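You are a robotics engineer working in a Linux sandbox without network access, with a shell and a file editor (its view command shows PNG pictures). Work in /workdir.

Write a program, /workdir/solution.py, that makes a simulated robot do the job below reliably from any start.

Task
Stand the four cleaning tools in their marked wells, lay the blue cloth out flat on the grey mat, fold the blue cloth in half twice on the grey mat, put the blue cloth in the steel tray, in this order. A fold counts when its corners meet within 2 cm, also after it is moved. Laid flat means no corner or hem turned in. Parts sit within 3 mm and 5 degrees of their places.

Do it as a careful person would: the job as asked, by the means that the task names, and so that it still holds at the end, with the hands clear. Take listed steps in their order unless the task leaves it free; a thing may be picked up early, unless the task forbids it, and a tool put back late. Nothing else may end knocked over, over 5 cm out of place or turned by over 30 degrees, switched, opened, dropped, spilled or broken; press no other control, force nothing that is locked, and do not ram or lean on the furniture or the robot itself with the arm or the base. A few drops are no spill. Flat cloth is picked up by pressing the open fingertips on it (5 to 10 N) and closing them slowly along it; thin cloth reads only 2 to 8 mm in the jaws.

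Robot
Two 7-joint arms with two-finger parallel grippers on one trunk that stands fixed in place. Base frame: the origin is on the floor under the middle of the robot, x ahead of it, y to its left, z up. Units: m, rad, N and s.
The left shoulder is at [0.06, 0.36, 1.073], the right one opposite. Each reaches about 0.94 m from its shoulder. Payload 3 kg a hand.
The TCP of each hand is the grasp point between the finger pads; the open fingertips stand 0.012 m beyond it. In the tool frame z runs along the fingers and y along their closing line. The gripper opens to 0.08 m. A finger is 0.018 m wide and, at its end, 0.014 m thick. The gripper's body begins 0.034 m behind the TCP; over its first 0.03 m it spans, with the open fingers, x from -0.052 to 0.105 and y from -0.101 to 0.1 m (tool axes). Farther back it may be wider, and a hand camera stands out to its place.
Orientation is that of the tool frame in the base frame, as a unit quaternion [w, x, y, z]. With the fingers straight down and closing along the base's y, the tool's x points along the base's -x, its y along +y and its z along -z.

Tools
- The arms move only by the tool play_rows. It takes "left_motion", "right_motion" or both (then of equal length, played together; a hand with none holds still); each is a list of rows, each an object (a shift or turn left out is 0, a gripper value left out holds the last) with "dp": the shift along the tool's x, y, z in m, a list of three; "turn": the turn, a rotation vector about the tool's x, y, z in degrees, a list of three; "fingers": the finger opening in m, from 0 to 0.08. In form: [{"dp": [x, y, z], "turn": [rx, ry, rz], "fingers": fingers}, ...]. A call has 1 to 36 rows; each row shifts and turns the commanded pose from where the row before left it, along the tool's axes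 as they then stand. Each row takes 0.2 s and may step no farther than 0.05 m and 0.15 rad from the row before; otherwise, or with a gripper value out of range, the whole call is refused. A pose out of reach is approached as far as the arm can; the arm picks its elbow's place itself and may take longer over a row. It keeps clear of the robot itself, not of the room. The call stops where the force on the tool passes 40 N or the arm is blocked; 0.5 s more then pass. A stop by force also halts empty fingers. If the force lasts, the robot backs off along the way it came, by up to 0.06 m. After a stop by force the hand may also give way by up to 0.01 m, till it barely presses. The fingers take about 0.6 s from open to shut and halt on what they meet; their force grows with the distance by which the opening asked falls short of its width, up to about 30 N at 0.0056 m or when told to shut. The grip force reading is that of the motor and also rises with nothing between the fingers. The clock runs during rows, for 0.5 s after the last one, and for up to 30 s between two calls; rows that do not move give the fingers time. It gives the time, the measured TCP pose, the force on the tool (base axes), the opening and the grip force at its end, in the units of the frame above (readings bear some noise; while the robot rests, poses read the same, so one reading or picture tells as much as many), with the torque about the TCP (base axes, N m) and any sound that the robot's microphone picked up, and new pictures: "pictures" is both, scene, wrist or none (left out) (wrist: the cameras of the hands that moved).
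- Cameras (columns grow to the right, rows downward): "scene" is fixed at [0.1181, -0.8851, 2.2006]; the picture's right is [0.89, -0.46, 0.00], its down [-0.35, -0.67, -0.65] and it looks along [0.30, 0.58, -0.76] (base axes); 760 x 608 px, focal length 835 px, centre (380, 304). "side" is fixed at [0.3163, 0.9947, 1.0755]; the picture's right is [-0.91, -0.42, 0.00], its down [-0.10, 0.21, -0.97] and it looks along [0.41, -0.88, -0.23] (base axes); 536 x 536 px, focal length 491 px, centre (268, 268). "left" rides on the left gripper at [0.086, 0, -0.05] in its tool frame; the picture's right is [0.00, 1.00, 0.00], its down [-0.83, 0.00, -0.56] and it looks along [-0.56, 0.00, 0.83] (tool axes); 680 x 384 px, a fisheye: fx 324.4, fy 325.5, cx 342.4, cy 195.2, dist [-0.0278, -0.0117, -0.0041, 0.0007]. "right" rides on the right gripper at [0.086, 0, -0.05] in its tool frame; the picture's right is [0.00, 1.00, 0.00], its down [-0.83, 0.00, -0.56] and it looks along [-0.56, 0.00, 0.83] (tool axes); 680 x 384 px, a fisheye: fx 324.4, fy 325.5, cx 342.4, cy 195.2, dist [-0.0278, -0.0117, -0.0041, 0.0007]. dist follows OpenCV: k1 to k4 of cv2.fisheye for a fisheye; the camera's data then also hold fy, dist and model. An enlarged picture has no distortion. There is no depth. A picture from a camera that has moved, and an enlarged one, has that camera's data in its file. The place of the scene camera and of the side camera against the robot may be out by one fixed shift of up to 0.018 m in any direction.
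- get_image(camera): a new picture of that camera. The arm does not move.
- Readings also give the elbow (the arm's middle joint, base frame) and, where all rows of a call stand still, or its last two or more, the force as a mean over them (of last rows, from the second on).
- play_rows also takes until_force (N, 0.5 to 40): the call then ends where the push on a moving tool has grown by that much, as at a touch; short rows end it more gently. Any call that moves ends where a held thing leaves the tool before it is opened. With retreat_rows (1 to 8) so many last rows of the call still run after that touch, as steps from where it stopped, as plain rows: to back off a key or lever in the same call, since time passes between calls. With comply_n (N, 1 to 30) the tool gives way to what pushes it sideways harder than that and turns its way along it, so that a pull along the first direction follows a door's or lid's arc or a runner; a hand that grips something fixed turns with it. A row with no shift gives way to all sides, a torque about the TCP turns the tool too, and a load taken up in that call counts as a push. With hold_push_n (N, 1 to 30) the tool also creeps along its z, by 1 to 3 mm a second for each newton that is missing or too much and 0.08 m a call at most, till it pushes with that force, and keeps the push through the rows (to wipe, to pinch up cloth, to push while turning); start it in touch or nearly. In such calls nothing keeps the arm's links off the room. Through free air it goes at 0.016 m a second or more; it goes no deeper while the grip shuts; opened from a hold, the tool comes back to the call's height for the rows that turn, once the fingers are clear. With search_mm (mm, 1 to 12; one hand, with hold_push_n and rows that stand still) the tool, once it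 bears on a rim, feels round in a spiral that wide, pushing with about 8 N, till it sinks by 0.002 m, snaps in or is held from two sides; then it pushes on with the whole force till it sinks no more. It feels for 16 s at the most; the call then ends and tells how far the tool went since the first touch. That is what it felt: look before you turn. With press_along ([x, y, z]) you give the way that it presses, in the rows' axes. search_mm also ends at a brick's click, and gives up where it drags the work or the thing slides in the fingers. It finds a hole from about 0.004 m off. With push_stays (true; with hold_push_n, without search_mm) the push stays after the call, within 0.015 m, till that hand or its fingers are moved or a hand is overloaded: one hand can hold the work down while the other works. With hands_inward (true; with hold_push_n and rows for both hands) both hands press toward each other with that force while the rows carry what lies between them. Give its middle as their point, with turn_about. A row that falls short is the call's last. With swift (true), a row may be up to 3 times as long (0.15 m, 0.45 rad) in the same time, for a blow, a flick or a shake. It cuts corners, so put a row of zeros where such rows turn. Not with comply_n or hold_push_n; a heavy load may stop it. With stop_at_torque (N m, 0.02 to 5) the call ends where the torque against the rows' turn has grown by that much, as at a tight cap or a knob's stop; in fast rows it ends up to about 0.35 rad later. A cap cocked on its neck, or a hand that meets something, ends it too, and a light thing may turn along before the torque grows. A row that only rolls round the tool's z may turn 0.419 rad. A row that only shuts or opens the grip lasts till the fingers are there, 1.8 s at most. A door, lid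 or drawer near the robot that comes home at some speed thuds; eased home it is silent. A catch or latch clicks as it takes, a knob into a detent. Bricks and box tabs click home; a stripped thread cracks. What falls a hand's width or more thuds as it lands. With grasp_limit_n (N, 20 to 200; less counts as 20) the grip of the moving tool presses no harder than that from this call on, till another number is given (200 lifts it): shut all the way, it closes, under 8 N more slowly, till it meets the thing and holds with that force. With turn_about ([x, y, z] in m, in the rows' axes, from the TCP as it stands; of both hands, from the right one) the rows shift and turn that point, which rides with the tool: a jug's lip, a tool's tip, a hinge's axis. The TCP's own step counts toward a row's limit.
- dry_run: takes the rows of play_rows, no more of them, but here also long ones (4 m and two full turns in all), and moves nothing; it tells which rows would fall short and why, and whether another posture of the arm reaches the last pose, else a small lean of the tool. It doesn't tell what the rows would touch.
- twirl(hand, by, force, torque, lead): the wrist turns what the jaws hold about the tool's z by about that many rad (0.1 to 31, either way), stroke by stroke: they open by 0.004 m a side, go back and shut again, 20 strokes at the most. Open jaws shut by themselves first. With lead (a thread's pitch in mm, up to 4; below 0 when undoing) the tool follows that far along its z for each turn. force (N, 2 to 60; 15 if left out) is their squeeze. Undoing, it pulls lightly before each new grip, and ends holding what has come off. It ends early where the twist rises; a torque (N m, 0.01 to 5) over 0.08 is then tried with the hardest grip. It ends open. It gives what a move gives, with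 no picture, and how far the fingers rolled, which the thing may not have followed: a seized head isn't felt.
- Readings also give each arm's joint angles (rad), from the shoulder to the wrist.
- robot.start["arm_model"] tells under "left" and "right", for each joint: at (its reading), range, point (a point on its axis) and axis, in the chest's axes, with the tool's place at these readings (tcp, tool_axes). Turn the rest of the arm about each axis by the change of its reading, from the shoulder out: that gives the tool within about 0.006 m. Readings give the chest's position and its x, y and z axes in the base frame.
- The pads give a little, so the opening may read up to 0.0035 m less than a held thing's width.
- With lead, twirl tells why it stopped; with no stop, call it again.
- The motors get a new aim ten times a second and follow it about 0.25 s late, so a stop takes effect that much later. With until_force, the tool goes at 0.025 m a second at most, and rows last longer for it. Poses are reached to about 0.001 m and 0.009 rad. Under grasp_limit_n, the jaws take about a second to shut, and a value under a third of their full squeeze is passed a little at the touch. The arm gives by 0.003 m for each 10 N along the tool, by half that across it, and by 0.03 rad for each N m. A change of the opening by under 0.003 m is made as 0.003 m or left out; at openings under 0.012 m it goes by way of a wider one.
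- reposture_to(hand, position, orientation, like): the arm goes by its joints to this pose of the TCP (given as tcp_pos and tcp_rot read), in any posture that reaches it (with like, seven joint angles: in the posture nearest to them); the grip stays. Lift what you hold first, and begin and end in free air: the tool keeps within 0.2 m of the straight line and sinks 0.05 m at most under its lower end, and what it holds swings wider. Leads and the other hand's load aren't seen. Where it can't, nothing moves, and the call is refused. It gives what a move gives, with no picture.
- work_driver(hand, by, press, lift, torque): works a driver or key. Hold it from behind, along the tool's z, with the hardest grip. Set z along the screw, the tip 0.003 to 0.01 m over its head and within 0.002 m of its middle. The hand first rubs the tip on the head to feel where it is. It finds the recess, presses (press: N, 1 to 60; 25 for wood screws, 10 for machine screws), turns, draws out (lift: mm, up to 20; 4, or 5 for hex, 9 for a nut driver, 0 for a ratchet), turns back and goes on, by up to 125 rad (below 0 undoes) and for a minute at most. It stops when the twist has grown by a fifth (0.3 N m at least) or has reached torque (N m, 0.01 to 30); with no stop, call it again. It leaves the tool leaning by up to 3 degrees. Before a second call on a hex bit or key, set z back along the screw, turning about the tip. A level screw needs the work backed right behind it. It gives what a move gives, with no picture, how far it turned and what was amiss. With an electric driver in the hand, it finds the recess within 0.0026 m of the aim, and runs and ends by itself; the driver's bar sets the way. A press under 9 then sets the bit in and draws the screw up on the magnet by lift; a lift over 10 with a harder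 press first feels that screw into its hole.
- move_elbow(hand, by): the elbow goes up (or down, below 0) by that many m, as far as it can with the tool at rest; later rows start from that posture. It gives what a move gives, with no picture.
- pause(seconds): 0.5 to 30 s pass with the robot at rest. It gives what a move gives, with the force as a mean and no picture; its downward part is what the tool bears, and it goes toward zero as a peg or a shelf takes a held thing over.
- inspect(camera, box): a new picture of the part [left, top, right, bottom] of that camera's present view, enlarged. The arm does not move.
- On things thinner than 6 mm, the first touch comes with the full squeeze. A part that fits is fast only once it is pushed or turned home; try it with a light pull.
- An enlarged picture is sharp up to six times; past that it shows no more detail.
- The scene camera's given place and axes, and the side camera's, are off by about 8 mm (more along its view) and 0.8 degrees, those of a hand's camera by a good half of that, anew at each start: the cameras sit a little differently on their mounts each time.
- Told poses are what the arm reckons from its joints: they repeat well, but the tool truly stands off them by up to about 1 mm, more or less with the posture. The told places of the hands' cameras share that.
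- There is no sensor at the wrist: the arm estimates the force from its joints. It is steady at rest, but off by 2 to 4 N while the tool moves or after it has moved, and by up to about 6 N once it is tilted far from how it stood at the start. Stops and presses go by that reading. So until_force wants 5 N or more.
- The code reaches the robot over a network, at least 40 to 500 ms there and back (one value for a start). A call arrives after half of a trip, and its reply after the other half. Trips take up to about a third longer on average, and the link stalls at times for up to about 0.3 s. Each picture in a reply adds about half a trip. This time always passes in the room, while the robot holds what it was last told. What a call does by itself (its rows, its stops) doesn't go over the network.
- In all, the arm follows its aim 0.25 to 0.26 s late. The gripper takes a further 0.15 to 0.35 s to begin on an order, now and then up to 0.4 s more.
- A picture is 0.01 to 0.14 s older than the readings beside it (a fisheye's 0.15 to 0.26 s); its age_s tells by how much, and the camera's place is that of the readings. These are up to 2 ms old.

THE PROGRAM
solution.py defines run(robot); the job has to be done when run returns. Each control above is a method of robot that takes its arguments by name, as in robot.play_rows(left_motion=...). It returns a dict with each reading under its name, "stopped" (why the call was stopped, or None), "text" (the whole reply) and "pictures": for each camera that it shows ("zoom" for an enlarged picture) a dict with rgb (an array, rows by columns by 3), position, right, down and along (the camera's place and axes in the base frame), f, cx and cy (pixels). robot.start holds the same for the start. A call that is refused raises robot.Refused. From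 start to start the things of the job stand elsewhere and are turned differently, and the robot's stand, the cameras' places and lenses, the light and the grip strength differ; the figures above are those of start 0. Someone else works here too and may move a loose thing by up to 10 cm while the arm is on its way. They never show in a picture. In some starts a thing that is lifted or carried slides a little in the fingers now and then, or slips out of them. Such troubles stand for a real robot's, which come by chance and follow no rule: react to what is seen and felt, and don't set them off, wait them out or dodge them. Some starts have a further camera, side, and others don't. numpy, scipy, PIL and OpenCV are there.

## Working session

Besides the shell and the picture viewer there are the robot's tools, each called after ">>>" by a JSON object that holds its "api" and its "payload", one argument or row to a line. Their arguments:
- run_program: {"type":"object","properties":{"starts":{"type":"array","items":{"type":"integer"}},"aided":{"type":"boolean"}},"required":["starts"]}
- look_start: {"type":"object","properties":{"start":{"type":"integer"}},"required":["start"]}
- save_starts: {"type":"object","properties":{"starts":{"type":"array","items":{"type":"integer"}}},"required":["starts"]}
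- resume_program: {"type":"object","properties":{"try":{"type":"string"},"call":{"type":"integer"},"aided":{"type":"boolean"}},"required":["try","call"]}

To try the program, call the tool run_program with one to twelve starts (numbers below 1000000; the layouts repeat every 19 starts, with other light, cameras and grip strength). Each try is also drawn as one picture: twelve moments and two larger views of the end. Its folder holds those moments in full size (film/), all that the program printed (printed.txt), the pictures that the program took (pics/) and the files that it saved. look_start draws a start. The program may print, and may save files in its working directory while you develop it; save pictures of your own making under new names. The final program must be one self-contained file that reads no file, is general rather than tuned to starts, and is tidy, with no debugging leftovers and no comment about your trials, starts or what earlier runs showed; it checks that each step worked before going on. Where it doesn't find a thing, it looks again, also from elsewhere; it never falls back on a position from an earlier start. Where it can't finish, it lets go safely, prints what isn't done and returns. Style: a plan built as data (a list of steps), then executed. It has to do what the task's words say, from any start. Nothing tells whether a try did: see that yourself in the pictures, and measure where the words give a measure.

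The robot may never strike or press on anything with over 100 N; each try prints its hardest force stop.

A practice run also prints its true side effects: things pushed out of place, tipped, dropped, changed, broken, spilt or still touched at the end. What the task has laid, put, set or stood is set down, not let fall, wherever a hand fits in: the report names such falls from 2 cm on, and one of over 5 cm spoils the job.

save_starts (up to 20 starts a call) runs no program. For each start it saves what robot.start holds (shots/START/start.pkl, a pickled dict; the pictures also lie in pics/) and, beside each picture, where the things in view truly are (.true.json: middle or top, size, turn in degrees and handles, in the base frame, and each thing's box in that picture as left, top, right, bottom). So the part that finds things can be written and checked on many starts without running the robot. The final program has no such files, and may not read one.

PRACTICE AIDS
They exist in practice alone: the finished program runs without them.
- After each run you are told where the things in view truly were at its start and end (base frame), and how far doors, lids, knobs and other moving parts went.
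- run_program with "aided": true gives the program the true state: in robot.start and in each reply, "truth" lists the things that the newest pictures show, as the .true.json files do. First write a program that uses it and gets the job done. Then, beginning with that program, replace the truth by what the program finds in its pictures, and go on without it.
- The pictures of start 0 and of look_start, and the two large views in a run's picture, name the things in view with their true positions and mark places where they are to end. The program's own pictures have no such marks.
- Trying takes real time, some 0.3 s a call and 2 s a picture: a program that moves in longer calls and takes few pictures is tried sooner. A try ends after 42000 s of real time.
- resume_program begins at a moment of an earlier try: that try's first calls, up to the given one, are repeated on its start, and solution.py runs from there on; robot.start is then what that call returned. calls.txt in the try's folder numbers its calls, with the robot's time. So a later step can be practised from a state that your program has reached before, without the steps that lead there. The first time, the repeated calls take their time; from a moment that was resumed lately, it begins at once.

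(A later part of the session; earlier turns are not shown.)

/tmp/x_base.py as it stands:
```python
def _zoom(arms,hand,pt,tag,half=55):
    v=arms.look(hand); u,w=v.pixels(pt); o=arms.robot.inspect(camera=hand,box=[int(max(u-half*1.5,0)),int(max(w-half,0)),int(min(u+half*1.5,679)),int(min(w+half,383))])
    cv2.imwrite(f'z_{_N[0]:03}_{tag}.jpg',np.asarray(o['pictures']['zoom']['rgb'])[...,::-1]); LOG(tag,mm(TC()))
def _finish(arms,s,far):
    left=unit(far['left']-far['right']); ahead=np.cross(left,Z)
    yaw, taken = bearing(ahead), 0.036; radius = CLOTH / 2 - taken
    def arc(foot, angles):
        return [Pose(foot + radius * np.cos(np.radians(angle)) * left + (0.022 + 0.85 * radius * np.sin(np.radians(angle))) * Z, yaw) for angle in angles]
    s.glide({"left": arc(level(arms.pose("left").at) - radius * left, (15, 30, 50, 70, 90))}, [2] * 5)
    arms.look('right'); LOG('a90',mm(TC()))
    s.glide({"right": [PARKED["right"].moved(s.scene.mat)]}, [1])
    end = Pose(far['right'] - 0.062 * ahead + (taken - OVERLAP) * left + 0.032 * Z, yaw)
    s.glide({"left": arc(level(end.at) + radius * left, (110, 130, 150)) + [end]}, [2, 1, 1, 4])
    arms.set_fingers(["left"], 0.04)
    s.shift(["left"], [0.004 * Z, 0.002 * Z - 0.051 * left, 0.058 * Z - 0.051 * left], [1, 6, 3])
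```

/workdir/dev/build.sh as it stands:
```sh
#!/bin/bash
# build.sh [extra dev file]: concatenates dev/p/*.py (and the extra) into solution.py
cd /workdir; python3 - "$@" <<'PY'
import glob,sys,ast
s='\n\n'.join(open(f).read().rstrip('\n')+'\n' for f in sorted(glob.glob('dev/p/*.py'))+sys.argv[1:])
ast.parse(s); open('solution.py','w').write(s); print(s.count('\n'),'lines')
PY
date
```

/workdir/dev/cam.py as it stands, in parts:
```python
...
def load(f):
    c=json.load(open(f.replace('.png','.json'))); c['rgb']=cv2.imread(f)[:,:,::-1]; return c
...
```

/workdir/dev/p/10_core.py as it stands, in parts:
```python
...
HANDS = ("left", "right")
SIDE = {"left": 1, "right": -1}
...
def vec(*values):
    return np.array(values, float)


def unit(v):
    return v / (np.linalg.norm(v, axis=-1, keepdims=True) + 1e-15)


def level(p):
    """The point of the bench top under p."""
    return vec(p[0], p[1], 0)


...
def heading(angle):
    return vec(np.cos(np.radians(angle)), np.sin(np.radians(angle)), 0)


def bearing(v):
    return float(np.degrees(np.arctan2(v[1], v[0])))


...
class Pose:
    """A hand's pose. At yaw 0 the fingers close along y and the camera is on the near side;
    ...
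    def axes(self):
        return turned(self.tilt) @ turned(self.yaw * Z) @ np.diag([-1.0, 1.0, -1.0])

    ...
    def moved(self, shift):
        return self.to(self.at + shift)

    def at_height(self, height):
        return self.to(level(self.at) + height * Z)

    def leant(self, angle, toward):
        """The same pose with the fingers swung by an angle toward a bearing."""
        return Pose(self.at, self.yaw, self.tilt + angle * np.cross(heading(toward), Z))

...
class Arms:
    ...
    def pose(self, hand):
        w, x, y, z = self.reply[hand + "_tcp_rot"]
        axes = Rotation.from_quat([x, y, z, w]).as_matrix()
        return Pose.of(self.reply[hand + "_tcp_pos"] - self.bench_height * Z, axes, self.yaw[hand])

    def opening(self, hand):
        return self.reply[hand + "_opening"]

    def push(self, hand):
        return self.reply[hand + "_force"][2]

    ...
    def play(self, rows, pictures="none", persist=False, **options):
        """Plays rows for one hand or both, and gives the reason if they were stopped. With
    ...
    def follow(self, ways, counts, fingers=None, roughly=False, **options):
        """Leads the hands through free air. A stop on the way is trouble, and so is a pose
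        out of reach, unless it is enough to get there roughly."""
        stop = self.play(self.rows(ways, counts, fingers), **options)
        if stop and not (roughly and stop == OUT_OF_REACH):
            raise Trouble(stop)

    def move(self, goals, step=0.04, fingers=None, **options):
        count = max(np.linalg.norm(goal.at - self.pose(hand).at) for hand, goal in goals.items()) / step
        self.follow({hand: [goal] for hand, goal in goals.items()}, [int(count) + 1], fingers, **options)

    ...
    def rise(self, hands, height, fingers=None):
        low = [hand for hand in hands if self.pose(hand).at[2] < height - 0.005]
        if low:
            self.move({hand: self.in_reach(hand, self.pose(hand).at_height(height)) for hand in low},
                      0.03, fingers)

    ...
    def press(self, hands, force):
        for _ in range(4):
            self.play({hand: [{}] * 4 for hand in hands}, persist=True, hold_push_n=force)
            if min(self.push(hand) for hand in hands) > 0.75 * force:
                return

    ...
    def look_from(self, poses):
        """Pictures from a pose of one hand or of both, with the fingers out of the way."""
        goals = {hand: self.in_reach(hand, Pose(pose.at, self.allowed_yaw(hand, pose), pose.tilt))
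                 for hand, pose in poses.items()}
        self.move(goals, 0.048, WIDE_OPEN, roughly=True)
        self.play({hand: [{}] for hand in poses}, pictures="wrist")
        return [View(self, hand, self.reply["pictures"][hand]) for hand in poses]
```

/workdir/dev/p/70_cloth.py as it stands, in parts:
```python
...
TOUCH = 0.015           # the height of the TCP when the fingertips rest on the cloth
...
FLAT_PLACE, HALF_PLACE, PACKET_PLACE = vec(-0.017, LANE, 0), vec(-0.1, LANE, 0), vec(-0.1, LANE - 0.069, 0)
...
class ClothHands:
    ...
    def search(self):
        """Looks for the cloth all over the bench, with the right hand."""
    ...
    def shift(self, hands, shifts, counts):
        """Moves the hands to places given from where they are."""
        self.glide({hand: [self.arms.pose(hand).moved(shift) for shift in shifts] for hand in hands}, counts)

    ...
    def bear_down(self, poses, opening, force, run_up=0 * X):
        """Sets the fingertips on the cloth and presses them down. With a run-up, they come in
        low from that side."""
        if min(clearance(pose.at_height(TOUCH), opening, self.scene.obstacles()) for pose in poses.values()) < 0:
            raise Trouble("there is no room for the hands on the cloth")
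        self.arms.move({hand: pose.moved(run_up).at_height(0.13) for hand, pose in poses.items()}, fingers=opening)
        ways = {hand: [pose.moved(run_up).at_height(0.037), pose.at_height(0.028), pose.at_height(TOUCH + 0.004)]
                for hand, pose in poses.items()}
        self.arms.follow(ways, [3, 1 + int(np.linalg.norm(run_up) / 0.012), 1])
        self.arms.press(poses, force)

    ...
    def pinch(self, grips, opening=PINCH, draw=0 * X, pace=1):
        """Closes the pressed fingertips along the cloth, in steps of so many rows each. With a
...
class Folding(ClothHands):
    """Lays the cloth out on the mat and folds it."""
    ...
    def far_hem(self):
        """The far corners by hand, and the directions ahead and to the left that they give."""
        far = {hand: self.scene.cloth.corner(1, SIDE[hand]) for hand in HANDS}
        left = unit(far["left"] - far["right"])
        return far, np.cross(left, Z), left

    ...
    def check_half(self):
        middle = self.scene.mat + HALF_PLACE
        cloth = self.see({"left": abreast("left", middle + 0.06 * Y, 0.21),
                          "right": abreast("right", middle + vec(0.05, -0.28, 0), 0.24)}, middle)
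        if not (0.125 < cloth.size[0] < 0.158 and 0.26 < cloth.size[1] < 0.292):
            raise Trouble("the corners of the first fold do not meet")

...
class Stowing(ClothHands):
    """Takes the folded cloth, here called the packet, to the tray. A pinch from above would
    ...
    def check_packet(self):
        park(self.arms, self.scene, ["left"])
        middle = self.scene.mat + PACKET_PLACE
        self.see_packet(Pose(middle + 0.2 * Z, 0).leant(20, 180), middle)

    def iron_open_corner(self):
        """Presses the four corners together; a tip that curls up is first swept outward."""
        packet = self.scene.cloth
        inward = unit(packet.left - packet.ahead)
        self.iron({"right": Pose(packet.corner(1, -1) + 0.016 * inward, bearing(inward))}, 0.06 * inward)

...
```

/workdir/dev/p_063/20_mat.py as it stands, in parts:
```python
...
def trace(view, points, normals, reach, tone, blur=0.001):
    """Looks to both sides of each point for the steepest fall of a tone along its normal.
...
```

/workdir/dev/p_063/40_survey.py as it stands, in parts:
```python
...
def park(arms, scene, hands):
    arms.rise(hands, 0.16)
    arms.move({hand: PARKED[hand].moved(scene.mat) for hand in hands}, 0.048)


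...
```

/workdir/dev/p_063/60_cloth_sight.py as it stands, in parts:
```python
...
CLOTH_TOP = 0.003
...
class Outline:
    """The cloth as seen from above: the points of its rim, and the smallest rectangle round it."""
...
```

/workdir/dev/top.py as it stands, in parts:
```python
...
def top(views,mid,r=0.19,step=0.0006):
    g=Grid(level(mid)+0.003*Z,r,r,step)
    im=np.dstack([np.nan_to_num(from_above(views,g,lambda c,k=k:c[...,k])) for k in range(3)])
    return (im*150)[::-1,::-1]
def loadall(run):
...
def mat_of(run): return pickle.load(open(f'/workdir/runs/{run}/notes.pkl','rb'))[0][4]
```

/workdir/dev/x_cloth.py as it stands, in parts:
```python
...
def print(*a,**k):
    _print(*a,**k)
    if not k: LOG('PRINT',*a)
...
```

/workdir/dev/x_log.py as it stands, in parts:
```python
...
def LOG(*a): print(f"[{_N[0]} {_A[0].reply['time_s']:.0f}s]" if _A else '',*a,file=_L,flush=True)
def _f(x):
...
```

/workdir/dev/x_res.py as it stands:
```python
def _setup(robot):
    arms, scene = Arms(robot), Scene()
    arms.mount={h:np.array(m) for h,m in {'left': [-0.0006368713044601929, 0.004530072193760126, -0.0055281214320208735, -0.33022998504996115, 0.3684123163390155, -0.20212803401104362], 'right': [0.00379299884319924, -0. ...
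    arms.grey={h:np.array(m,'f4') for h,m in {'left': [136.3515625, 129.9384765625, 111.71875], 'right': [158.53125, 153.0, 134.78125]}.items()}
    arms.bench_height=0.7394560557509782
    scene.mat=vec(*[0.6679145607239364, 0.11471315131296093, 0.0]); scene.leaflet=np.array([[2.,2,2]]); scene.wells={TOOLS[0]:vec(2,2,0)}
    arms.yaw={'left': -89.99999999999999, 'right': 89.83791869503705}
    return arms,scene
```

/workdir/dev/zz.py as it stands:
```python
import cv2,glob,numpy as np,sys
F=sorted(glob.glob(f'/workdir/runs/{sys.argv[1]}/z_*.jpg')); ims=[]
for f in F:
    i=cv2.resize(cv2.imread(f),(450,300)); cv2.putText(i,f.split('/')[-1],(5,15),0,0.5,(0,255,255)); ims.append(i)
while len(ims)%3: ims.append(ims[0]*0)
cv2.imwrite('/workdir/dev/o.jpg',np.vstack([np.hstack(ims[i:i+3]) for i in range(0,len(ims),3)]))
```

View /workdir/dev/o.jpg

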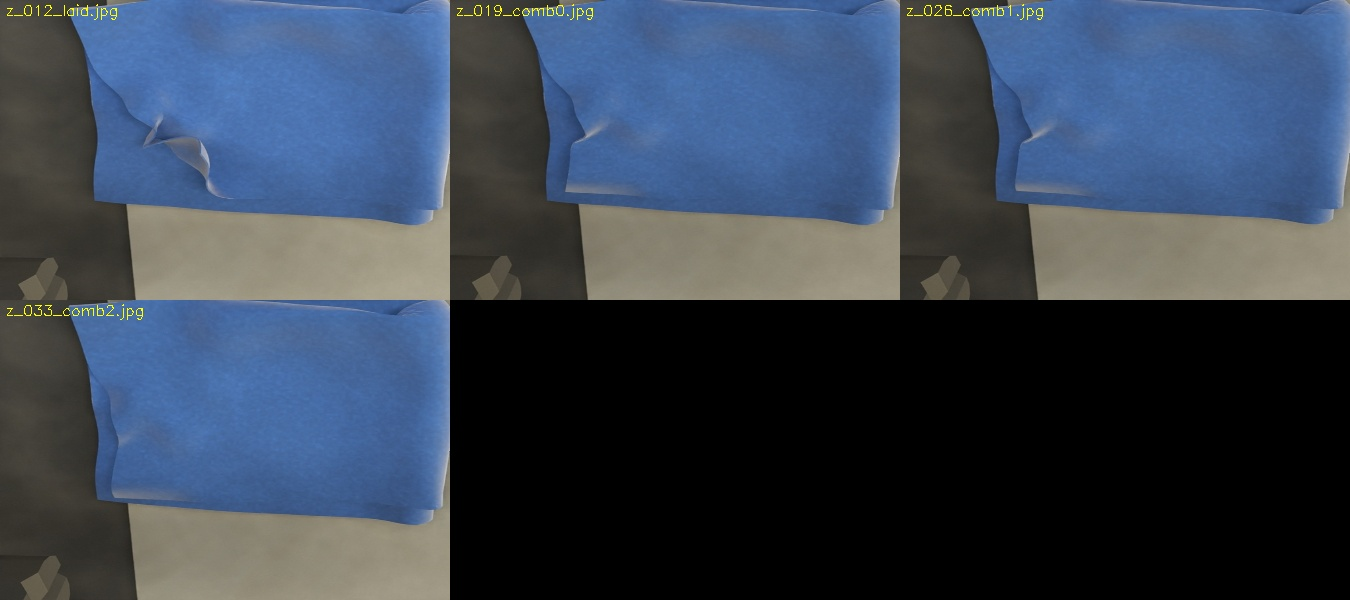

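```bash
cd /workdir; cat > /tmp/x_w.py <<'E'
def _run(robot):
    arms,scene=_setup(robot); s=Folding(arms,scene); st=Stowing(arms,scene)
    far={'left':vec(0.6438,0.223,0),'right':vec(0.6368,-0.05,0)}; left=unit(far['left']-far['right'])
    for k in range(3):
        _zoom(arms,'right',far['left']-0.04*X,'pinched',40); LOG(_f(arms.pose('left')),_f(arms.pose('right')),arms.opening('left'))
        if k==2: break
        arms.press(['left'],5)
        arms.play({'left':[{"dp": (arms.pose('left').axes.T @ left*0.0025).tolist(), "fingers": 0.005 * j} for j in range(1, 11)] + [{}]}, persist=True, hold_push_n=5)
        s.shift(['left'], [0.03 * Z, 0.15 * Z], [2, 3])
        s.check_half(); _zoom(arms,'left',far['left']-0.06*X,'undone',70)
        far, ahead, left = s.far_hem()
        sites = far["left"] - np.outer(np.linspace(0.059, 0.079, 7), ahead) + CLOTH_TOP * Z
        edge = level(np.median(trace(scene.cloth.views[0], sites, np.tile(left, (7, 1)), 0.012, blueness)[0], 0)); LOG('edge',edge,far)
        s.pinch({"left": Pose(edge - 0.0155 * left, bearing(ahead)).leant(1.6, bearing(-left))}, 0.041, -left)
    _finish(arms,s,far); st.check_packet(); _zoom(arms,'right',vec(0.60,-0.01,0.01),'laid',65)
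E
dev/build.sh dev/x_log.py dev/x_cloth.py dev/x_res.py /tmp/x_base.py /tmp/x_w.py
```

```text
1825 lines
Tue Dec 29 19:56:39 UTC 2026
```

>>> {"api": "resume_program", "payload": {
  "try": "065_start163",
  "call": 174,
  "aided": true
}}

```text
start 163: the program ran to its end; ended at 411 s after 43 calls; force stops 0; side effects: none; picture: runs/071_start163/film.png
truly, at the start (base frame, m): dust blower middle [0.499, 0.408, 0.797], turned 115.0 degrees; dropper bottle middle [0.567, 0.418, 0.785], turned 75.0 degrees; swab tube middle [0.844, 0.401, 0.789], turned -60.0 degrees; lens brush middle [0.719, 0.486, 0.791], turned -106.0 degrees; blue cloth middle [0.551, -0.213, 0.746], its own corners [[0.476, -0.318, 0.741], [0.627, -0.367, 0.741], [0.552, -0.127, 0.746], [0.489, -0.054, 0.743]], 51% lying open; grey mat top [0.668, 0.115, 0.742], turned -90.0 degrees; steel tray top [0.813, -0.21, 0.744], turned -90.0 degrees
truly, at the end (base frame, m): dust blower middle [0.776, 0.345, 0.803], turned 119.0 degrees; dropper bottle middle [0.702, 0.346, 0.791], turned -120.0 degrees; swab tube middle [0.634, 0.345, 0.795], turned -60.0 degrees; lens brush middle [0.572, 0.345, 0.798], turned -16.0 degrees; blue cloth middle [0.581, 0.002, 0.747], its own corners [[0.643, -0.057, 0.743], [0.643, -0.055, 0.744], [0.647, -0.075, 0.741], [0.636, -0.058, 0.751]], 28% lying open; grey mat top [0.668, 0.115, 0.742], turned -90.0 degrees; steel tray top [0.813, -0.21, 0.744], turned -90.0 degrees; thumb nut middle [0.668, 0.648, 0.746], turned 90.0 degrees; steel tray middle [0.813, -0.21, 0.752], turned -90.0 degrees
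END gap 22.6
```

```bash
cd /workdir; grep -v find_cloth runs/071_start163/log.txt | cut -c1-200; python3 dev/zz.py 071_start163
```

```text
[2 342s] pinched [[639.0, -47.0, 6.0], [639.0, -45.0, 7.0], [614.0, 219.0, 13.0], [602.0, 216.0, 9.0]]
[2 342s] P([0.5745 0.1879 0.0157] y-1 t[-1.5  0.4]) P([ 0.6168 -0.1907  0.2395] y90 t[0.2 0.1]) 0.0047
[8 353s] NOTE (half) | true [[639.0, -47.0, 6.0], [639.0, -45.0, 7.0], [630.0, 226.0, 3.0], [618.0, 225.0, 10.0]]
[10 355s] undone [[639.0, -47.0, 6.0], [639.0, -45.0, 7.0], [630.0, 226.0, 3.0], [618.0, 225.0, 10.0]]
[10 355s] edge [0.5633 0.2159 0.    ] {'left': array([0.6321, 0.2241, 0.    ]), 'right': array([ 0.6382, -0.0431,  0.    ])}
[14 365s]    pinched [(0.0031, np.float64(0.0155))]
[16 366s] pinched [[641.0, -51.0, 6.0], [641.0, -49.0, 7.0], [623.0, 217.0, 22.0], [612.0, 202.0, 27.0]]
[16 366s] P([0.5647 0.1802 0.0155] y1 t[-1.5 -0.4]) P([ 0.6182 -0.1904  0.241 ] y90 t[0.2 0.1]) 0.0031
[21 376s] NOTE (half) | true [[642.0, -55.0, 6.0], [642.0, -53.0, 7.0], [640.0, 220.0, 3.0], [622.0, 217.0, 3.0]]
[23 377s] undone [[642.0, -55.0, 6.0], [642.0, -53.0, 7.0], [640.0, 220.0, 3.0], [622.0, 217.0, 3.0]]
[23 377s] edge [0.5712 0.2065 0.    ] {'left': array([0.6401, 0.2185, 0.    ]), 'right': array([ 0.641 , -0.0516,  0.    ])}
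[27 387s]    pinched [(0.0032, np.float64(0.0155))]
[29 388s] pinched [[643.0, -57.0, 6.0], [642.0, -56.0, 7.0], [623.0, 205.0, 13.0], [611.0, 200.0, 19.0]]
[29 388s] P([0.5723 0.171  0.0155] y-0 t[-2.1 -0.2]) P([ 0.6183 -0.1919  0.24  ] y90 t[-0.2 -0. ]) 0.0032
[31 392s] a90 [[643.0, -57.0, 6.0], [642.0, -55.0, 7.0], [637.0, 85.0, 108.0], [627.0, 77.0, 107.0]]
[41 409s] NOTE (packet) | true [[643.0, -57.0, 3.0], [643.0, -55.0, 4.0], [647.0, -75.0, 1.0], [636.0, -58.0, 11.0]]
[43 411s] laid [[643.0, -57.0, 3.0], [643.0, -55.0, 4.0], [647.0, -75.0, 1.0], [636.0, -58.0, 11.0]]
[43 411s] PRINT END gap 22.6
```

View /workdir/dev/o.jpg

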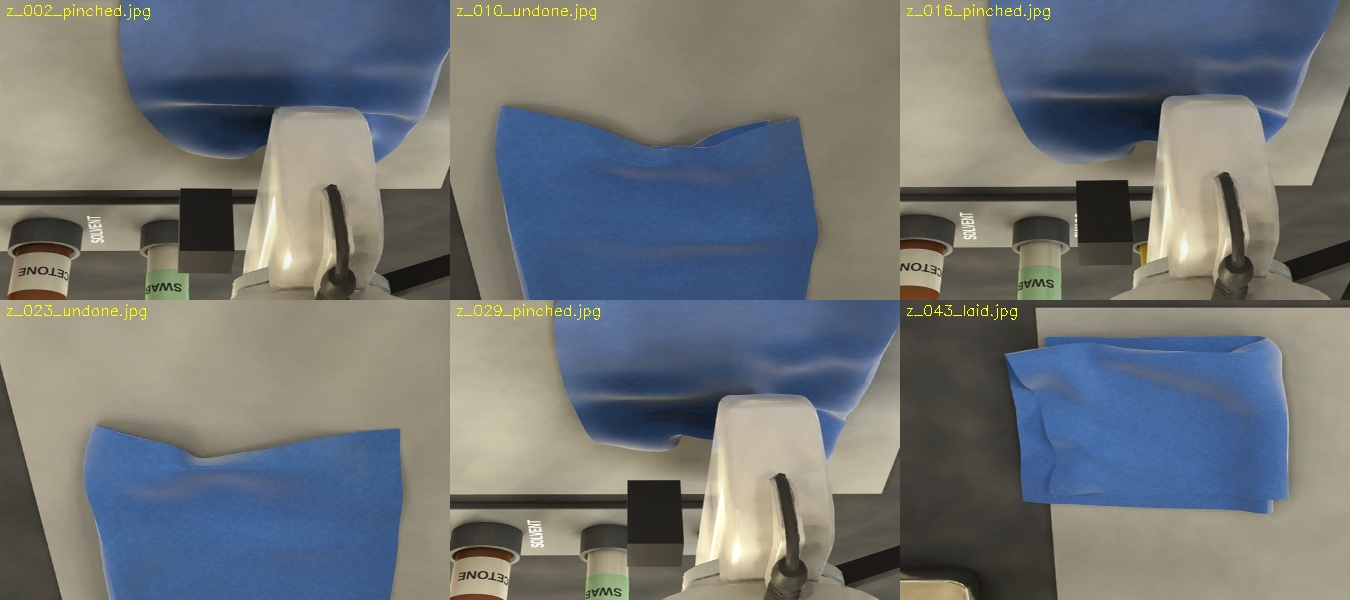

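```bash
cd /workdir; python3 - <<'E'
s=open('/tmp/x_base.py').read()
s=s.replace('''    s.shift(["left"], [0.004 * Z, 0.002 * Z - 0.051 * left, 0.058 * Z - 0.051 * left], [1, 6, 3])''','''    if sweep: s.shift(["left"], [0.004 * Z, 0.002 * Z - 0.051 * left, 0.058 * Z - 0.051 * left], [1, 6, 3])''').replace("def _finish(arms,s,far):","def _finish(arms,s,far,sweep=True):")
open('/tmp/x_base.py','w').write(s)
E
cat > /tmp/x_w.py <<'E'
def _run(robot):
    arms,scene=_setup(robot); s=Folding(arms,scene); st=Stowing(arms,scene)
    far={'left':vec(0.6438,0.223,0),'right':vec(0.638,-0.047,0)}
    _finish(arms,s,far,False); s.shift(['left'],[0.06*Z],[4]); park(arms,scene,['left'])
    def show(tag):
        arms.rise(['right'],0.13); arms.look_from({'right':Pose(scene.mat+PACKET_PLACE+0.2*Z,0).leant(20,180)}); _zoom(arms,'right',vec(0.59,0.0,0.01),tag,75)
    show('laid')
    corner=vec(0.64,-0.049,0); inward=heading(135)
    p=Pose(corner,135)
    arms.move({'right':p.moved(0.125*inward).at_height(0.13)},fingers=0)
    arms.follow({'right':[p.moved(0.125*inward).at_height(0.028),p.moved(0.01*inward).at_height(0.024)]},[4,10]); LOG('push',arms.push('right'))
    show(f'comb')
    p=Pose(corner-0.09*X,90)
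    arms.move({'right':p.moved(0.07*Y).at_height(0.13)},fingers=0)
    arms.follow({'right':[p.moved(0.07*Y).at_height(0.03),p.at_height(0.028)]},[4,8]); LOG('push',arms.push('right'))
    show(f'comb2')
E
dev/build.sh dev/x_log.py dev/x_cloth.py dev/x_res.py /tmp/x_base.py /tmp/x_w.py
```

```text
1826 lines
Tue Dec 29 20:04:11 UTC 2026
```

>>> {"api": "resume_program", "payload": {
  "try": "065_start163",
  "call": 174,
  "aided": true
}}

```text
start 163: the program ran to its end; ended at 390 s after 26 calls; force stops 0; side effects: none; picture: runs/072_start163/film.png
truly, at the start (base frame, m): dust blower middle [0.499, 0.408, 0.797], turned 115.0 degrees; dropper bottle middle [0.567, 0.418, 0.785], turned 75.0 degrees; swab tube middle [0.844, 0.401, 0.789], turned -60.0 degrees; lens brush middle [0.719, 0.486, 0.791], turned -106.0 degrees; blue cloth middle [0.551, -0.213, 0.746], its own corners [[0.476, -0.318, 0.741], [0.627, -0.367, 0.741], [0.552, -0.127, 0.746], [0.489, -0.054, 0.743]], 51% lying open; grey mat top [0.668, 0.115, 0.742], turned -90.0 degrees; steel tray top [0.813, -0.21, 0.744], turned -90.0 degrees
truly, at the end (base frame, m): dust blower middle [0.776, 0.345, 0.803], turned 119.0 degrees; dropper bottle middle [0.702, 0.346, 0.791], turned -120.0 degrees; swab tube middle [0.634, 0.345, 0.795], turned -60.0 degrees; lens brush middle [0.572, 0.345, 0.798], turned -16.0 degrees; blue cloth middle [0.578, 0.01, 0.746], its own corners [[0.639, -0.047, 0.743], [0.639, -0.045, 0.744], [0.642, -0.07, 0.743], [0.632, -0.058, 0.75]], 28% lying open; grey mat top [0.668, 0.115, 0.742], turned -90.0 degrees; steel tray top [0.813, -0.21, 0.744], turned -90.0 degrees; steel tray middle [0.813, -0.21, 0.752], turned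 -90.0 degrees; thumb nut middle [0.668, 0.648, 0.746], turned 90.0 degrees; thumb nut middle [0.738, 0.648, 0.746], turned 90.0 degrees
END gap 25.2
```

```bash
cd /workdir; grep -v find_cloth runs/072_start163/log.txt | cut -c1-200; python3 dev/zz.py 072_start163
```

```text
[2 344s] a90 [[639.0, -47.0, 6.0], [639.0, -45.0, 7.0], [611.0, 116.0, 110.0], [582.0, 113.0, 80.0]]
[12 361s] laid [[639.0, -47.0, 3.0], [639.0, -45.0, 4.0], [642.0, -70.0, 3.0], [595.0, -14.0, 35.0]]
[14 369s] push 0.2
[19 377s] comb [[639.0, -47.0, 3.0], [639.0, -45.0, 4.0], [642.0, -70.0, 3.0], [632.0, -58.0, 11.0]]
[21 383s] push 0.4
[26 390s] comb2 [[639.0, -47.0, 3.0], [639.0, -45.0, 4.0], [642.0, -70.0, 3.0], [632.0, -58.0, 10.0]]
[26 390s] PRINT END gap 25.2
```

View /workdir/dev/o.jpg

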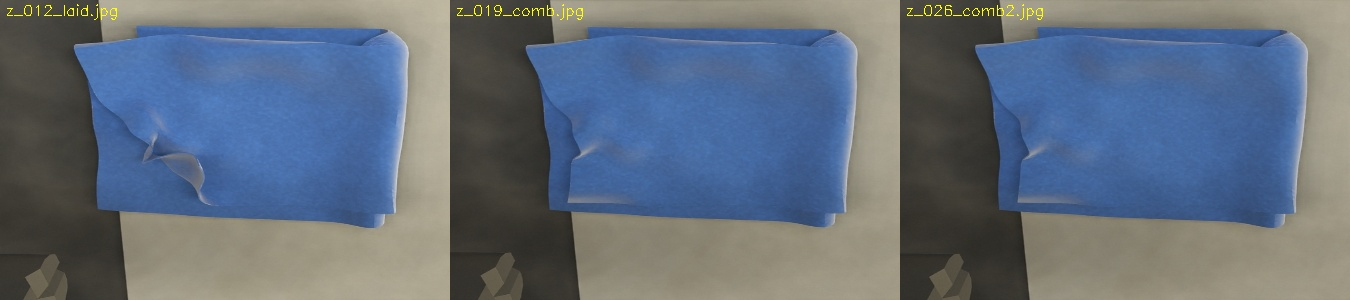

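```bash
cd /workdir/dev; cat > f90.py <<'E'
from off import *
import glob,re
rows=[]
for f in sorted(sum([glob.glob(f'/workdir/runs/{r}_start*/log.txt') for r in sys.argv[1].split(',')],[])):
    t=open(f).read(); d=f[:-8]
    if 'in half again' not in t: continue
    t=t.split('in half again')[1]
    m=re.search(r'pinched \[\((.*?), np.float64\((.*?)\).*?find_cloth \(V(\d+)\)',t,re.S)
    if not m: continue
    try: V=pickle.load(open(d+'/views.pkl','rb')); S=pickle.load(open(d+'/notes.pkl','rb'))
    except Exception: continue
    v=[v for v in V if v['n']==int(m.group(3))][0]; C=np.array(v['truth']['blue cloth']['own_corners'])-[0,0,.74]
    h=[s for s in S if s[0]=='half' and s[1]<v['n']][-1]; H=h[2]; o=Outline(h[3].astype(float),True,[])
    far={k:o.corner(1,SIDE[k]) for k in HANDS}; left=unit(far['left']-far['right']); ah=np.cross(left,Z); B=np.array([ah,left,Z]).T
    P=[s for s in S if s[0]=='packet']
    if len(P)<2: continue
    p=P[0][2]; q=P[1][2]; e=P[-1][2]
    r=lambda x:' '.join(f'{y*1e3:4.0f}' for y in x)
    po=Outline(P[0][3].astype(float),True,[])
    rows.append((((C[2]-far['left'])@B)[0],f'{d.split("/")[-1]:13} {float(m.group(1))*1e3:.1f} | @90 {r((C[2]-far["left"])@B)} | laid C2-C1 {r((p[2]-p[1])@B)} C3-C1 {r((p[3]-p[1])@B)} | C0-C1 {r((p[0]-p[1])[:2])} | size {r(po.size)} | gap {max(np.linalg.norm(a-b) for a in e for b in e)*1e3:.0f}'))
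for k,l in sorted(rows): print(l)
E
python3 f90.py 040,044,053,064,065
```

```text
044_start49   8.0 | @90  -33 -104  107 | laid C2-C1    3  -14   -1 C3-C1  -36   30   34 | C0-C1    0    1 | size  151  151 | gap 16
065_start163  4.7 | @90  -30 -108  109 | laid C2-C1    1  -19   -1 C3-C1  -49   35   28 | C0-C1    1   -1 | size  148  149 | gap 57
040_start39   3.5 | @90  -15 -109  106 | laid C2-C1    5   -5    1 C3-C1   -1    4    6 | C0-C1    1    1 | size  147  145 | gap 13
065_start100  3.4 | @90  -14 -109  106 | laid C2-C1    5  -12    0 C3-C1    3   -5    5 | C0-C1    2   -2 | size  149  150 | gap 12
053_start59   3.7 | @90  -14 -111  104 | laid C2-C1    5   -4    1 C3-C1   -0    5    8 | C0-C1    0    2 | size  146  150 | gap 14
065_start69   3.5 | @90  -13 -111  104 | laid C2-C1    1  -12   -1 C3-C1   -2   -4    6 | C0-C1    1    1 | size  150  150 | gap 11
065_start119  3.6 | @90  -13 -110  106 | laid C2-C1    4   -7    1 C3-C1    1   -3    5 | C0-C1    3   -2 | size  156  143 | gap 9
053_start68   3.4 | @90  -13 -114   94 | laid C2-C1   -0  -19   -2 C3-C1   -2   12   16 | C0-C1    3   -4 | size  146  152 | gap 27
040_start48   4.0 | @90  -13 -110  106 | laid C2-C1    6   -7    1 C3-C1   -1    1    5 | C0-C1    0    2 | size  146  150 | gap 12
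044_start52   3.6 | @90  -12 -111  107 | laid C2-C1    2   -8    2 C3-C1   -3   -0    5 | C0-C1    0    2 | size  149  148 | gap 13
040_start41   3.3 | @90  -12 -108  107 | laid C2-C1    3   -2    0 C3-C1   -0    5    5 | C0-C1   -1   -1 | size  148  146 | gap 15
040_start42   4.1 | @90  -12 -114  107 | laid C2-C1    1   -3    1 C3-C1   -5    6    6 | C0-C1   -1    2 | size  147  141 | gap 16
053_start63   3.9 | @90  -11 -111  104 | laid C2-C1    1   -2    0 C3-C1   -3    3    5 | C0-C1    1    0 | size  149  145 | gap 12
040_start43   4.0 | @90  -11 -112  107 | laid C2-C1    2   -1    1 C3-C1   -0    5    5 | C0-C1    1    2 | size  147  148 | gap 13
040_start40   4.0 | @90  -11 -113  102 | laid C2-C1    3   -8    1 C3-C1   -3   -0    6 | C0-C1    0    1 | size  148  148 | gap 11
040_start49   4.5 | @90  -11 -119  102 | laid C2-C1   -3  -10    0 C3-C1  -13   11   15 | C0-C1    1   -1 | size  145  146 | gap 27
044_start46   3.4 | @90  -10 -114  108 | laid C2-C1    3  -13    0 C3-C1    0   -5    5 | C0-C1    1    1 | size  150  152 | gap 12
044_start53   3.6 | @90  -10 -114  106 | laid C2-C1    0   -7    1 C3-C1   -5   -1    5 | C0-C1    1    0 | size  147  146 | gap 12
040_start44   3.5 | @90  -10 -115  105 | laid C2-C1    2   -4    1 C3-C1   -3    4    5 | C0-C1   -1    2 | size  148  145 | gap 13
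053_start64   3.6 | @90  -10 -114  103 | laid C2-C1    5  -13   -1 C3-C1    0   -6    4 | C0-C1    2    0 | size  150  150 | gap 15
053_start58   4.1 | @90   -9 -116  102 | laid C2-C1    2  -11   -1 C3-C1   -4   -4    5 | C0-C1    0    1 | size  148  148 | gap 11
065_start71   5.1 | @90   -9 -115  105 | laid C2-C1    2   -4    0 C3-C1   -5    5    5 | C0-C1   -1    2 | size  147  144 | gap 13
040_start45   4.2 | @90   -8 -118  103 | laid C2-C1    3   -5    1 C3-C1   -4    3    5 | C0-C1    0    2 | size  147  146 | gap 13
065_start66   5.6 | @90   -8 -122   98 | laid C2-C1   -3   -9    4 C3-C1   -6    1    8 | C0-C1    0    2 | size  147  147 | gap 14
065_start74   7.0 | @90   -7 -116  101 | laid C2-C1    4  -10    0 C3-C1   -1   -2    5 | C0-C1    1    0 | size  150  150 | gap 13
044_start68   3.4 | @90   -7 -124   95 | laid C2-C1    0  -11   -1 C3-C1   -2    5   12 | C0-C1    1   -3 | size  147  143 | gap 17
053_start125  3.9 | @90   -7 -116  102 | laid C2-C1    7  -12    0 C3-C1    5   -6    4 | C0-C1    3   -2 | size  149  155 | gap 11
044_start55   5.5 | @90   -7 -121  105 | laid C2-C1    4   -4    1 C3-C1   -0    4    6 | C0-C1    2    0 | size  148  144 | gap 12
053_start62   6.2 | @90   -7 -115  108 | laid C2-C1    5   -6    0 C3-C1    1    3    5 | C0-C1    1    0 | size  148  147 | gap 16
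065_start72   5.4 | @90   -6 -122  101 | laid C2-C1    2   -7    1 C3-C1   -3    2    6 | C0-C1    2    1 | size  150  146 | gap 13
053_start61   3.6 | @90   -6 -114  102 | laid C2-C1    6   -6    2 C3-C1   -0    2    6 | C0-C1    0    2 | size  147  147 | gap 13
065_start70   5.5 | @90   -6 -122  103 | laid C2-C1    2  -11   -1 C3-C1   -1   -5    7 | C0-C1    1   -1 | size  150  150 | gap 11
053_start60   3.9 | @90   -6 -116  103 | laid C2-C1    6   -8    1 C3-C1   -1    2    6 | C0-C1    1    1 | size  146  148 | gap 14
040_start47   5.5 | @90   -6 -120  105 | laid C2-C1    3  -12   -1 C3-C1   -1   -5    5 | C0-C1    0    1 | size  151  149 | gap 11
044_start54   3.6 | @90   -6 -119  104 | laid C2-C1    6  -11    0 C3-C1    1   -3    5 | C0-C1    1    0 | size  147  150 | gap 14
065_start67   6.0 | @90   -6 -120  108 | laid C2-C1    4   -5    1 C3-C1   -2    3    5 | C0-C1    1    2 | size  146  145 | gap 14
040_start38   4.6 | @90   -5 -128  102 | laid C2-C1   -1   -2    1 C3-C1   -8    4    4 | C0-C1    1    1 | size  146  142 | gap 16
044_start56   5.4 | @90   -5 -122  105 | laid C2-C1    3   -4    1 C3-C1   -3    5    6 | C0-C1    0    2 | size  148  146 | gap 13
053_start65   6.2 | @90   -5 -120  105 | laid C2-C1    0   -1    1 C3-C1   -4    5    5 | C0-C1    1    0 | size  148  146 | gap 15
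044_start51   5.5 | @90   -5 -120  103 | laid C2-C1    5   -2    2 C3-C1   -1    7    5 | C0-C1   -1    1 | size  148  145 | gap 15
044_start50   4.9 | @90   -5 -122  105 | laid C2-C1    5   -7    0 C3-C1   -1    1    6 | C0-C1    0    3 | size  148  149 | gap 10
053_start49   5.1 | @90   -4 -117   99 | laid C2-C1    5   -7    1 C3-C1    1    8   11 | C0-C1    0    0 | size  149  146 | gap 20
065_start182  3.9 | @90   -2 -125  101 | laid C2-C1    0   -5    1 C3-C1   -6    3    5 | C0-C1    0    0 | size  147  143 | gap 16
```

```bash
cd /workdir; python3 - <<'E'
p='dev/p/70_cloth.py'; s=open(p).read()
s=s.replace("[pose.moved(run_up).at_height(0.037), pose.at_height(0.028), pose.at_height(TOUCH + 0.004)]","[pose.moved(run_up).at_height(0.029), pose.at_height(0.024), pose.at_height(TOUCH + 0.004)]")
s=s.replace('''        """Presses the four corners together; a tip that curls up is first swept outward."""''','''        """Presses the four corners together; the low way in unrolls a tip that curls up."""''')
s=s.replace("bearing(inward))}, 0.06 * inward)","bearing(inward))}, 0.105 * inward)")
open(p,'w').write(s)
E
sed -n '/lay the cloth out/,$p' runs/065_start73/log.txt | cut -c1-250 | head -60
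```

```text
[98 175s] ===== lay the cloth out flat on the mat
[101 184s] find_cloth (V101) O(mid [ 0.5745 -0.3131] turn 0.5 size [167.7, 304.8] area 0.503 whole True) | true corners to rim [-0.9, -2.0, 35.0, -0.4] sides [159.6, 248.7, 97.3, 266.0] diag [203.1, 341.7] z [1.0, 1.0, 8.0, 1.0]
[101 184s]    hem [[0.6, 1.0, 1.0], [-0.2, -1.0, 1.0]]
[101 184s]    hem [[0.6, 1.0, 1.0], [-0.2, -1.0, 1.0]]
[109 200s] find_cloth (V109, V109) O(mid [ 0.5923 -0.3149] turn 0.9 size [203.7, 307.6] area 0.648 whole True) | true corners to rim [0.9, -0.7, 34.2, -0.8] sides [156.7, 242.8, 149.9, 263.0] diag [239.1, 342.6] z [1.0, 1.0, 1.0, 1.0]
[109 200s]    hem [[0.1, 1.0, 1.0], [0.1, 0.9, 1.0]]
[115 220s]    pinched [(0.002, np.float64(0.0141)), (0.002, np.float64(0.0142))]
[123 241s] find_cloth (V123, V123) O(mid [0.6525 0.0386] turn -0.3 size [274.6, 272.8] area 0.934 whole True) | true corners to rim [-0.5, -1.4, -2.9, -1.3] sides [264.6, 275.0, 257.2, 253.5] diag [372.9, 369.2] z [17.0, 3.0, 3.0, 3.0]
[131 252s] find_cloth (V131, V131) O(mid [0.6527 0.0377] turn 0.2 size [274.2, 276.4] area 0.949 whole True) | true corners to rim [-0.1, -1.4, -2.9, 5.5] sides [266.1, 275.0, 257.5, 261.2] diag [384.1, 364.9] z [9.0, 3.0, 3.0, 3.0]
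[131 252s] NOTE (flat, False, 0.9490) | true [[518.0, -101.0, 9.0], [784.0, -99.0, 3.0], [784.0, 176.0, 3.0], [527.0, 160.0, 3.0]]
[131 252s] PRINT Trouble: a corner or hem of the cloth is turned in
[131 252s] ===== lay the cloth out flat on the mat
[134 258s] find_cloth (V134) O(mid [0.6526 0.0392] turn 0.2 size [274.5, 275.6] area 0.945 whole True) | true corners to rim [-4.2, -3.3, -7.0, 5.0] sides [266.1, 275.0, 257.5, 261.2] diag [384.1, 364.9] z [9.0, 3.0, 3.0, 3.0]
[134 258s]    hem [[10.5, 7.3, 3.0], [-3.4, -2.7, 9.0]]
[134 258s]    hem [[10.5, 7.3, 3.0], [-3.4, -2.7, 9.0]]
[136 263s] find_cloth (V136, V136) O(mid [0.653 0.038] turn 0.4 size [274.7, 275.4] area 0.950 whole True) | true corners to rim [-0.5, -2.0, -2.8, 4.8] sides [266.1, 275.0, 257.5, 261.2] diag [384.1, 364.9] z [9.0, 3.0, 3.0, 3.0]
[136 263s]    hem [[2.2, -7.3, 3.0], [1.2, -1.3, 9.0]]
[140 268s]    STOP stopped in row 34 (left hand): the held thing left the tool; the commanded pose is now the measured one
[141 282s]    pinched [(0.002, np.float64(0.0163)), (0.002, np.float64(0.0162))]
[149 301s] find_cloth (V149, V149) O(mid [0.6467 0.0568] turn 4.0 size [275.6, 275.1] area 0.934 whole True) | true corners to rim [-4.9, -2.0, -2.6, 14.4] sides [260.8, 275.7, 234.6, 255.2] diag [381.1, 343.2] z [4.0, 3.0, 3.0, 3.0]
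[157 313s] find_cloth (V157, V157) O(mid [0.6472 0.0561] turn 4.0 size [275.3, 278.2] area 0.946 whole True) | true corners to rim [-2.1, -1.4, -2.6, 12.0] sides [268.9, 275.7, 235.9, 249.6] diag [386.9, 338.4] z [3.0, 3.0, 3.0, 3.0]
[157 313s] NOTE (flat, False, 0.9460) | true [[519.0, -94.0, 3.0], [787.0, -72.0, 3.0], [767.0, 203.0, 3.0], [536.0, 155.0, 3.0]]
[157 313s] PRINT Trouble: a corner or hem of the cloth is turned in
[157 313s] ===== lay the cloth out flat on the mat
[160 318s] find_cloth (V160) O(mid [0.6471 0.0562] turn 3.7 size [275.9, 280.9] area 0.941 whole True) | true corners to rim [-1.9, -3.3, -6.2, 10.4] sides [268.9, 275.7, 235.9, 249.6] diag [386.9, 338.4] z [3.0, 3.0, 3.0, 3.0]
[160 318s]    hem [[25.7, 23.8, 3.0], [-0.8, -2.1, 3.0]]
[160 318s]    hem [[25.7, 23.8, 3.0], [-0.8, -2.1, 3.0]]
[162 323s] find_cloth (V162, V162) O(mid [0.6469 0.0561] turn 4.1 size [276.2, 277.8] area 0.944 whole True) | true corners to rim [-1.9, -2.1, -2.9, 9.8] sides [268.9, 275.7, 235.9, 249.6] diag [386.9, 338.4] z [3.0, 3.0, 3.0, 3.0]
[162 323s]    hem [[30.2, 33.6, 3.0], [-1.1, -2.0, 3.0]]
[167 341s]    pinched [(0.002, np.float64(0.0161)), (0.002, np.float64(0.0162))]
[177 366s] find_cloth (V177, V177) O(mid [0.6487 0.0778] turn 2.5 size [279.4, 277.7] area 0.944 whole True) | true corners to rim [-7.1, -1.9, -2.7, 7.3] sides [259.5, 274.1, 243.4, 256.2] diag [382.9, 346.6] z [3.0, 3.0, 3.0, 3.0]
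[177 366s] PRINT Trouble: there is no room for the hands on the cloth
[177 366s] ===== lay the cloth out flat on the mat
[180 372s] find_cloth (V180) O(mid [0.649  0.0775] turn 2.6 size [279.3, 280.9] area 0.940 whole True) | true corners to rim [-3.5, -4.1, -7.3, 5.0] sides [259.5, 274.1, 243.4, 256.2] diag [382.9, 346.6] z [3.0, 3.0, 3.0, 3.0]
[180 372s]    hem [[-0.8, -26.9, 3.0], [0.4, -6.7, 3.0]]
[180 372s]    hem [[-0.8, -26.9, 3.0], [0.4, -6.7, 3.0]]
[182 377s] find_cloth (V182, V182) O(mid [0.6492 0.0781] turn 2.5 size [278.9, 277.9] area 0.942 whole True) | true corners to rim [-5.8, -2.3, -2.8, 5.5] sides [259.5, 274.1, 243.4, 256.2] diag [382.9, 346.6] z [3.0, 3.0, 3.0, 3.0]
[182 377s]    hem [[3.4, -16.3, 3.0], [-0.9, -6.0, 3.0]]
[182 377s] PRINT Trouble: there is no room for the hands on the cloth
[182 377s] PRINT Not done: lay the cloth out flat on the mat
[182 377s] PRINT Not done: fold the cloth in half
[182 377s] PRINT Not done: fold the cloth in half again
[182 377s] PRINT Not done: press the corners together
[182 377s] PRINT Not done: slide the cloth to the bench's edge
[182 377s] PRINT Not done: put the cloth in the tray
[182 377s] PRINT Not done: settle the folded cloth in the tray
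[182 377s] PRINT Not done: take the hands away
[182 377s] PRINT END gap 382.9
```

```bash
cd /workdir/dev; python3 - <<'E'
from top import *
V=loadall('065_start73'); m=mat_of('065_start73'); ims=[]
ims.append(top(V[109],vec(0.56,-0.31,0),0.18,0.0008))
for n in (123,131,149,157,177): ims.append(top(V[n],m+vec(-0.03,-0.03,0),0.18,0.0008))
show(ims,3)
E
```

```text
(no output)
```

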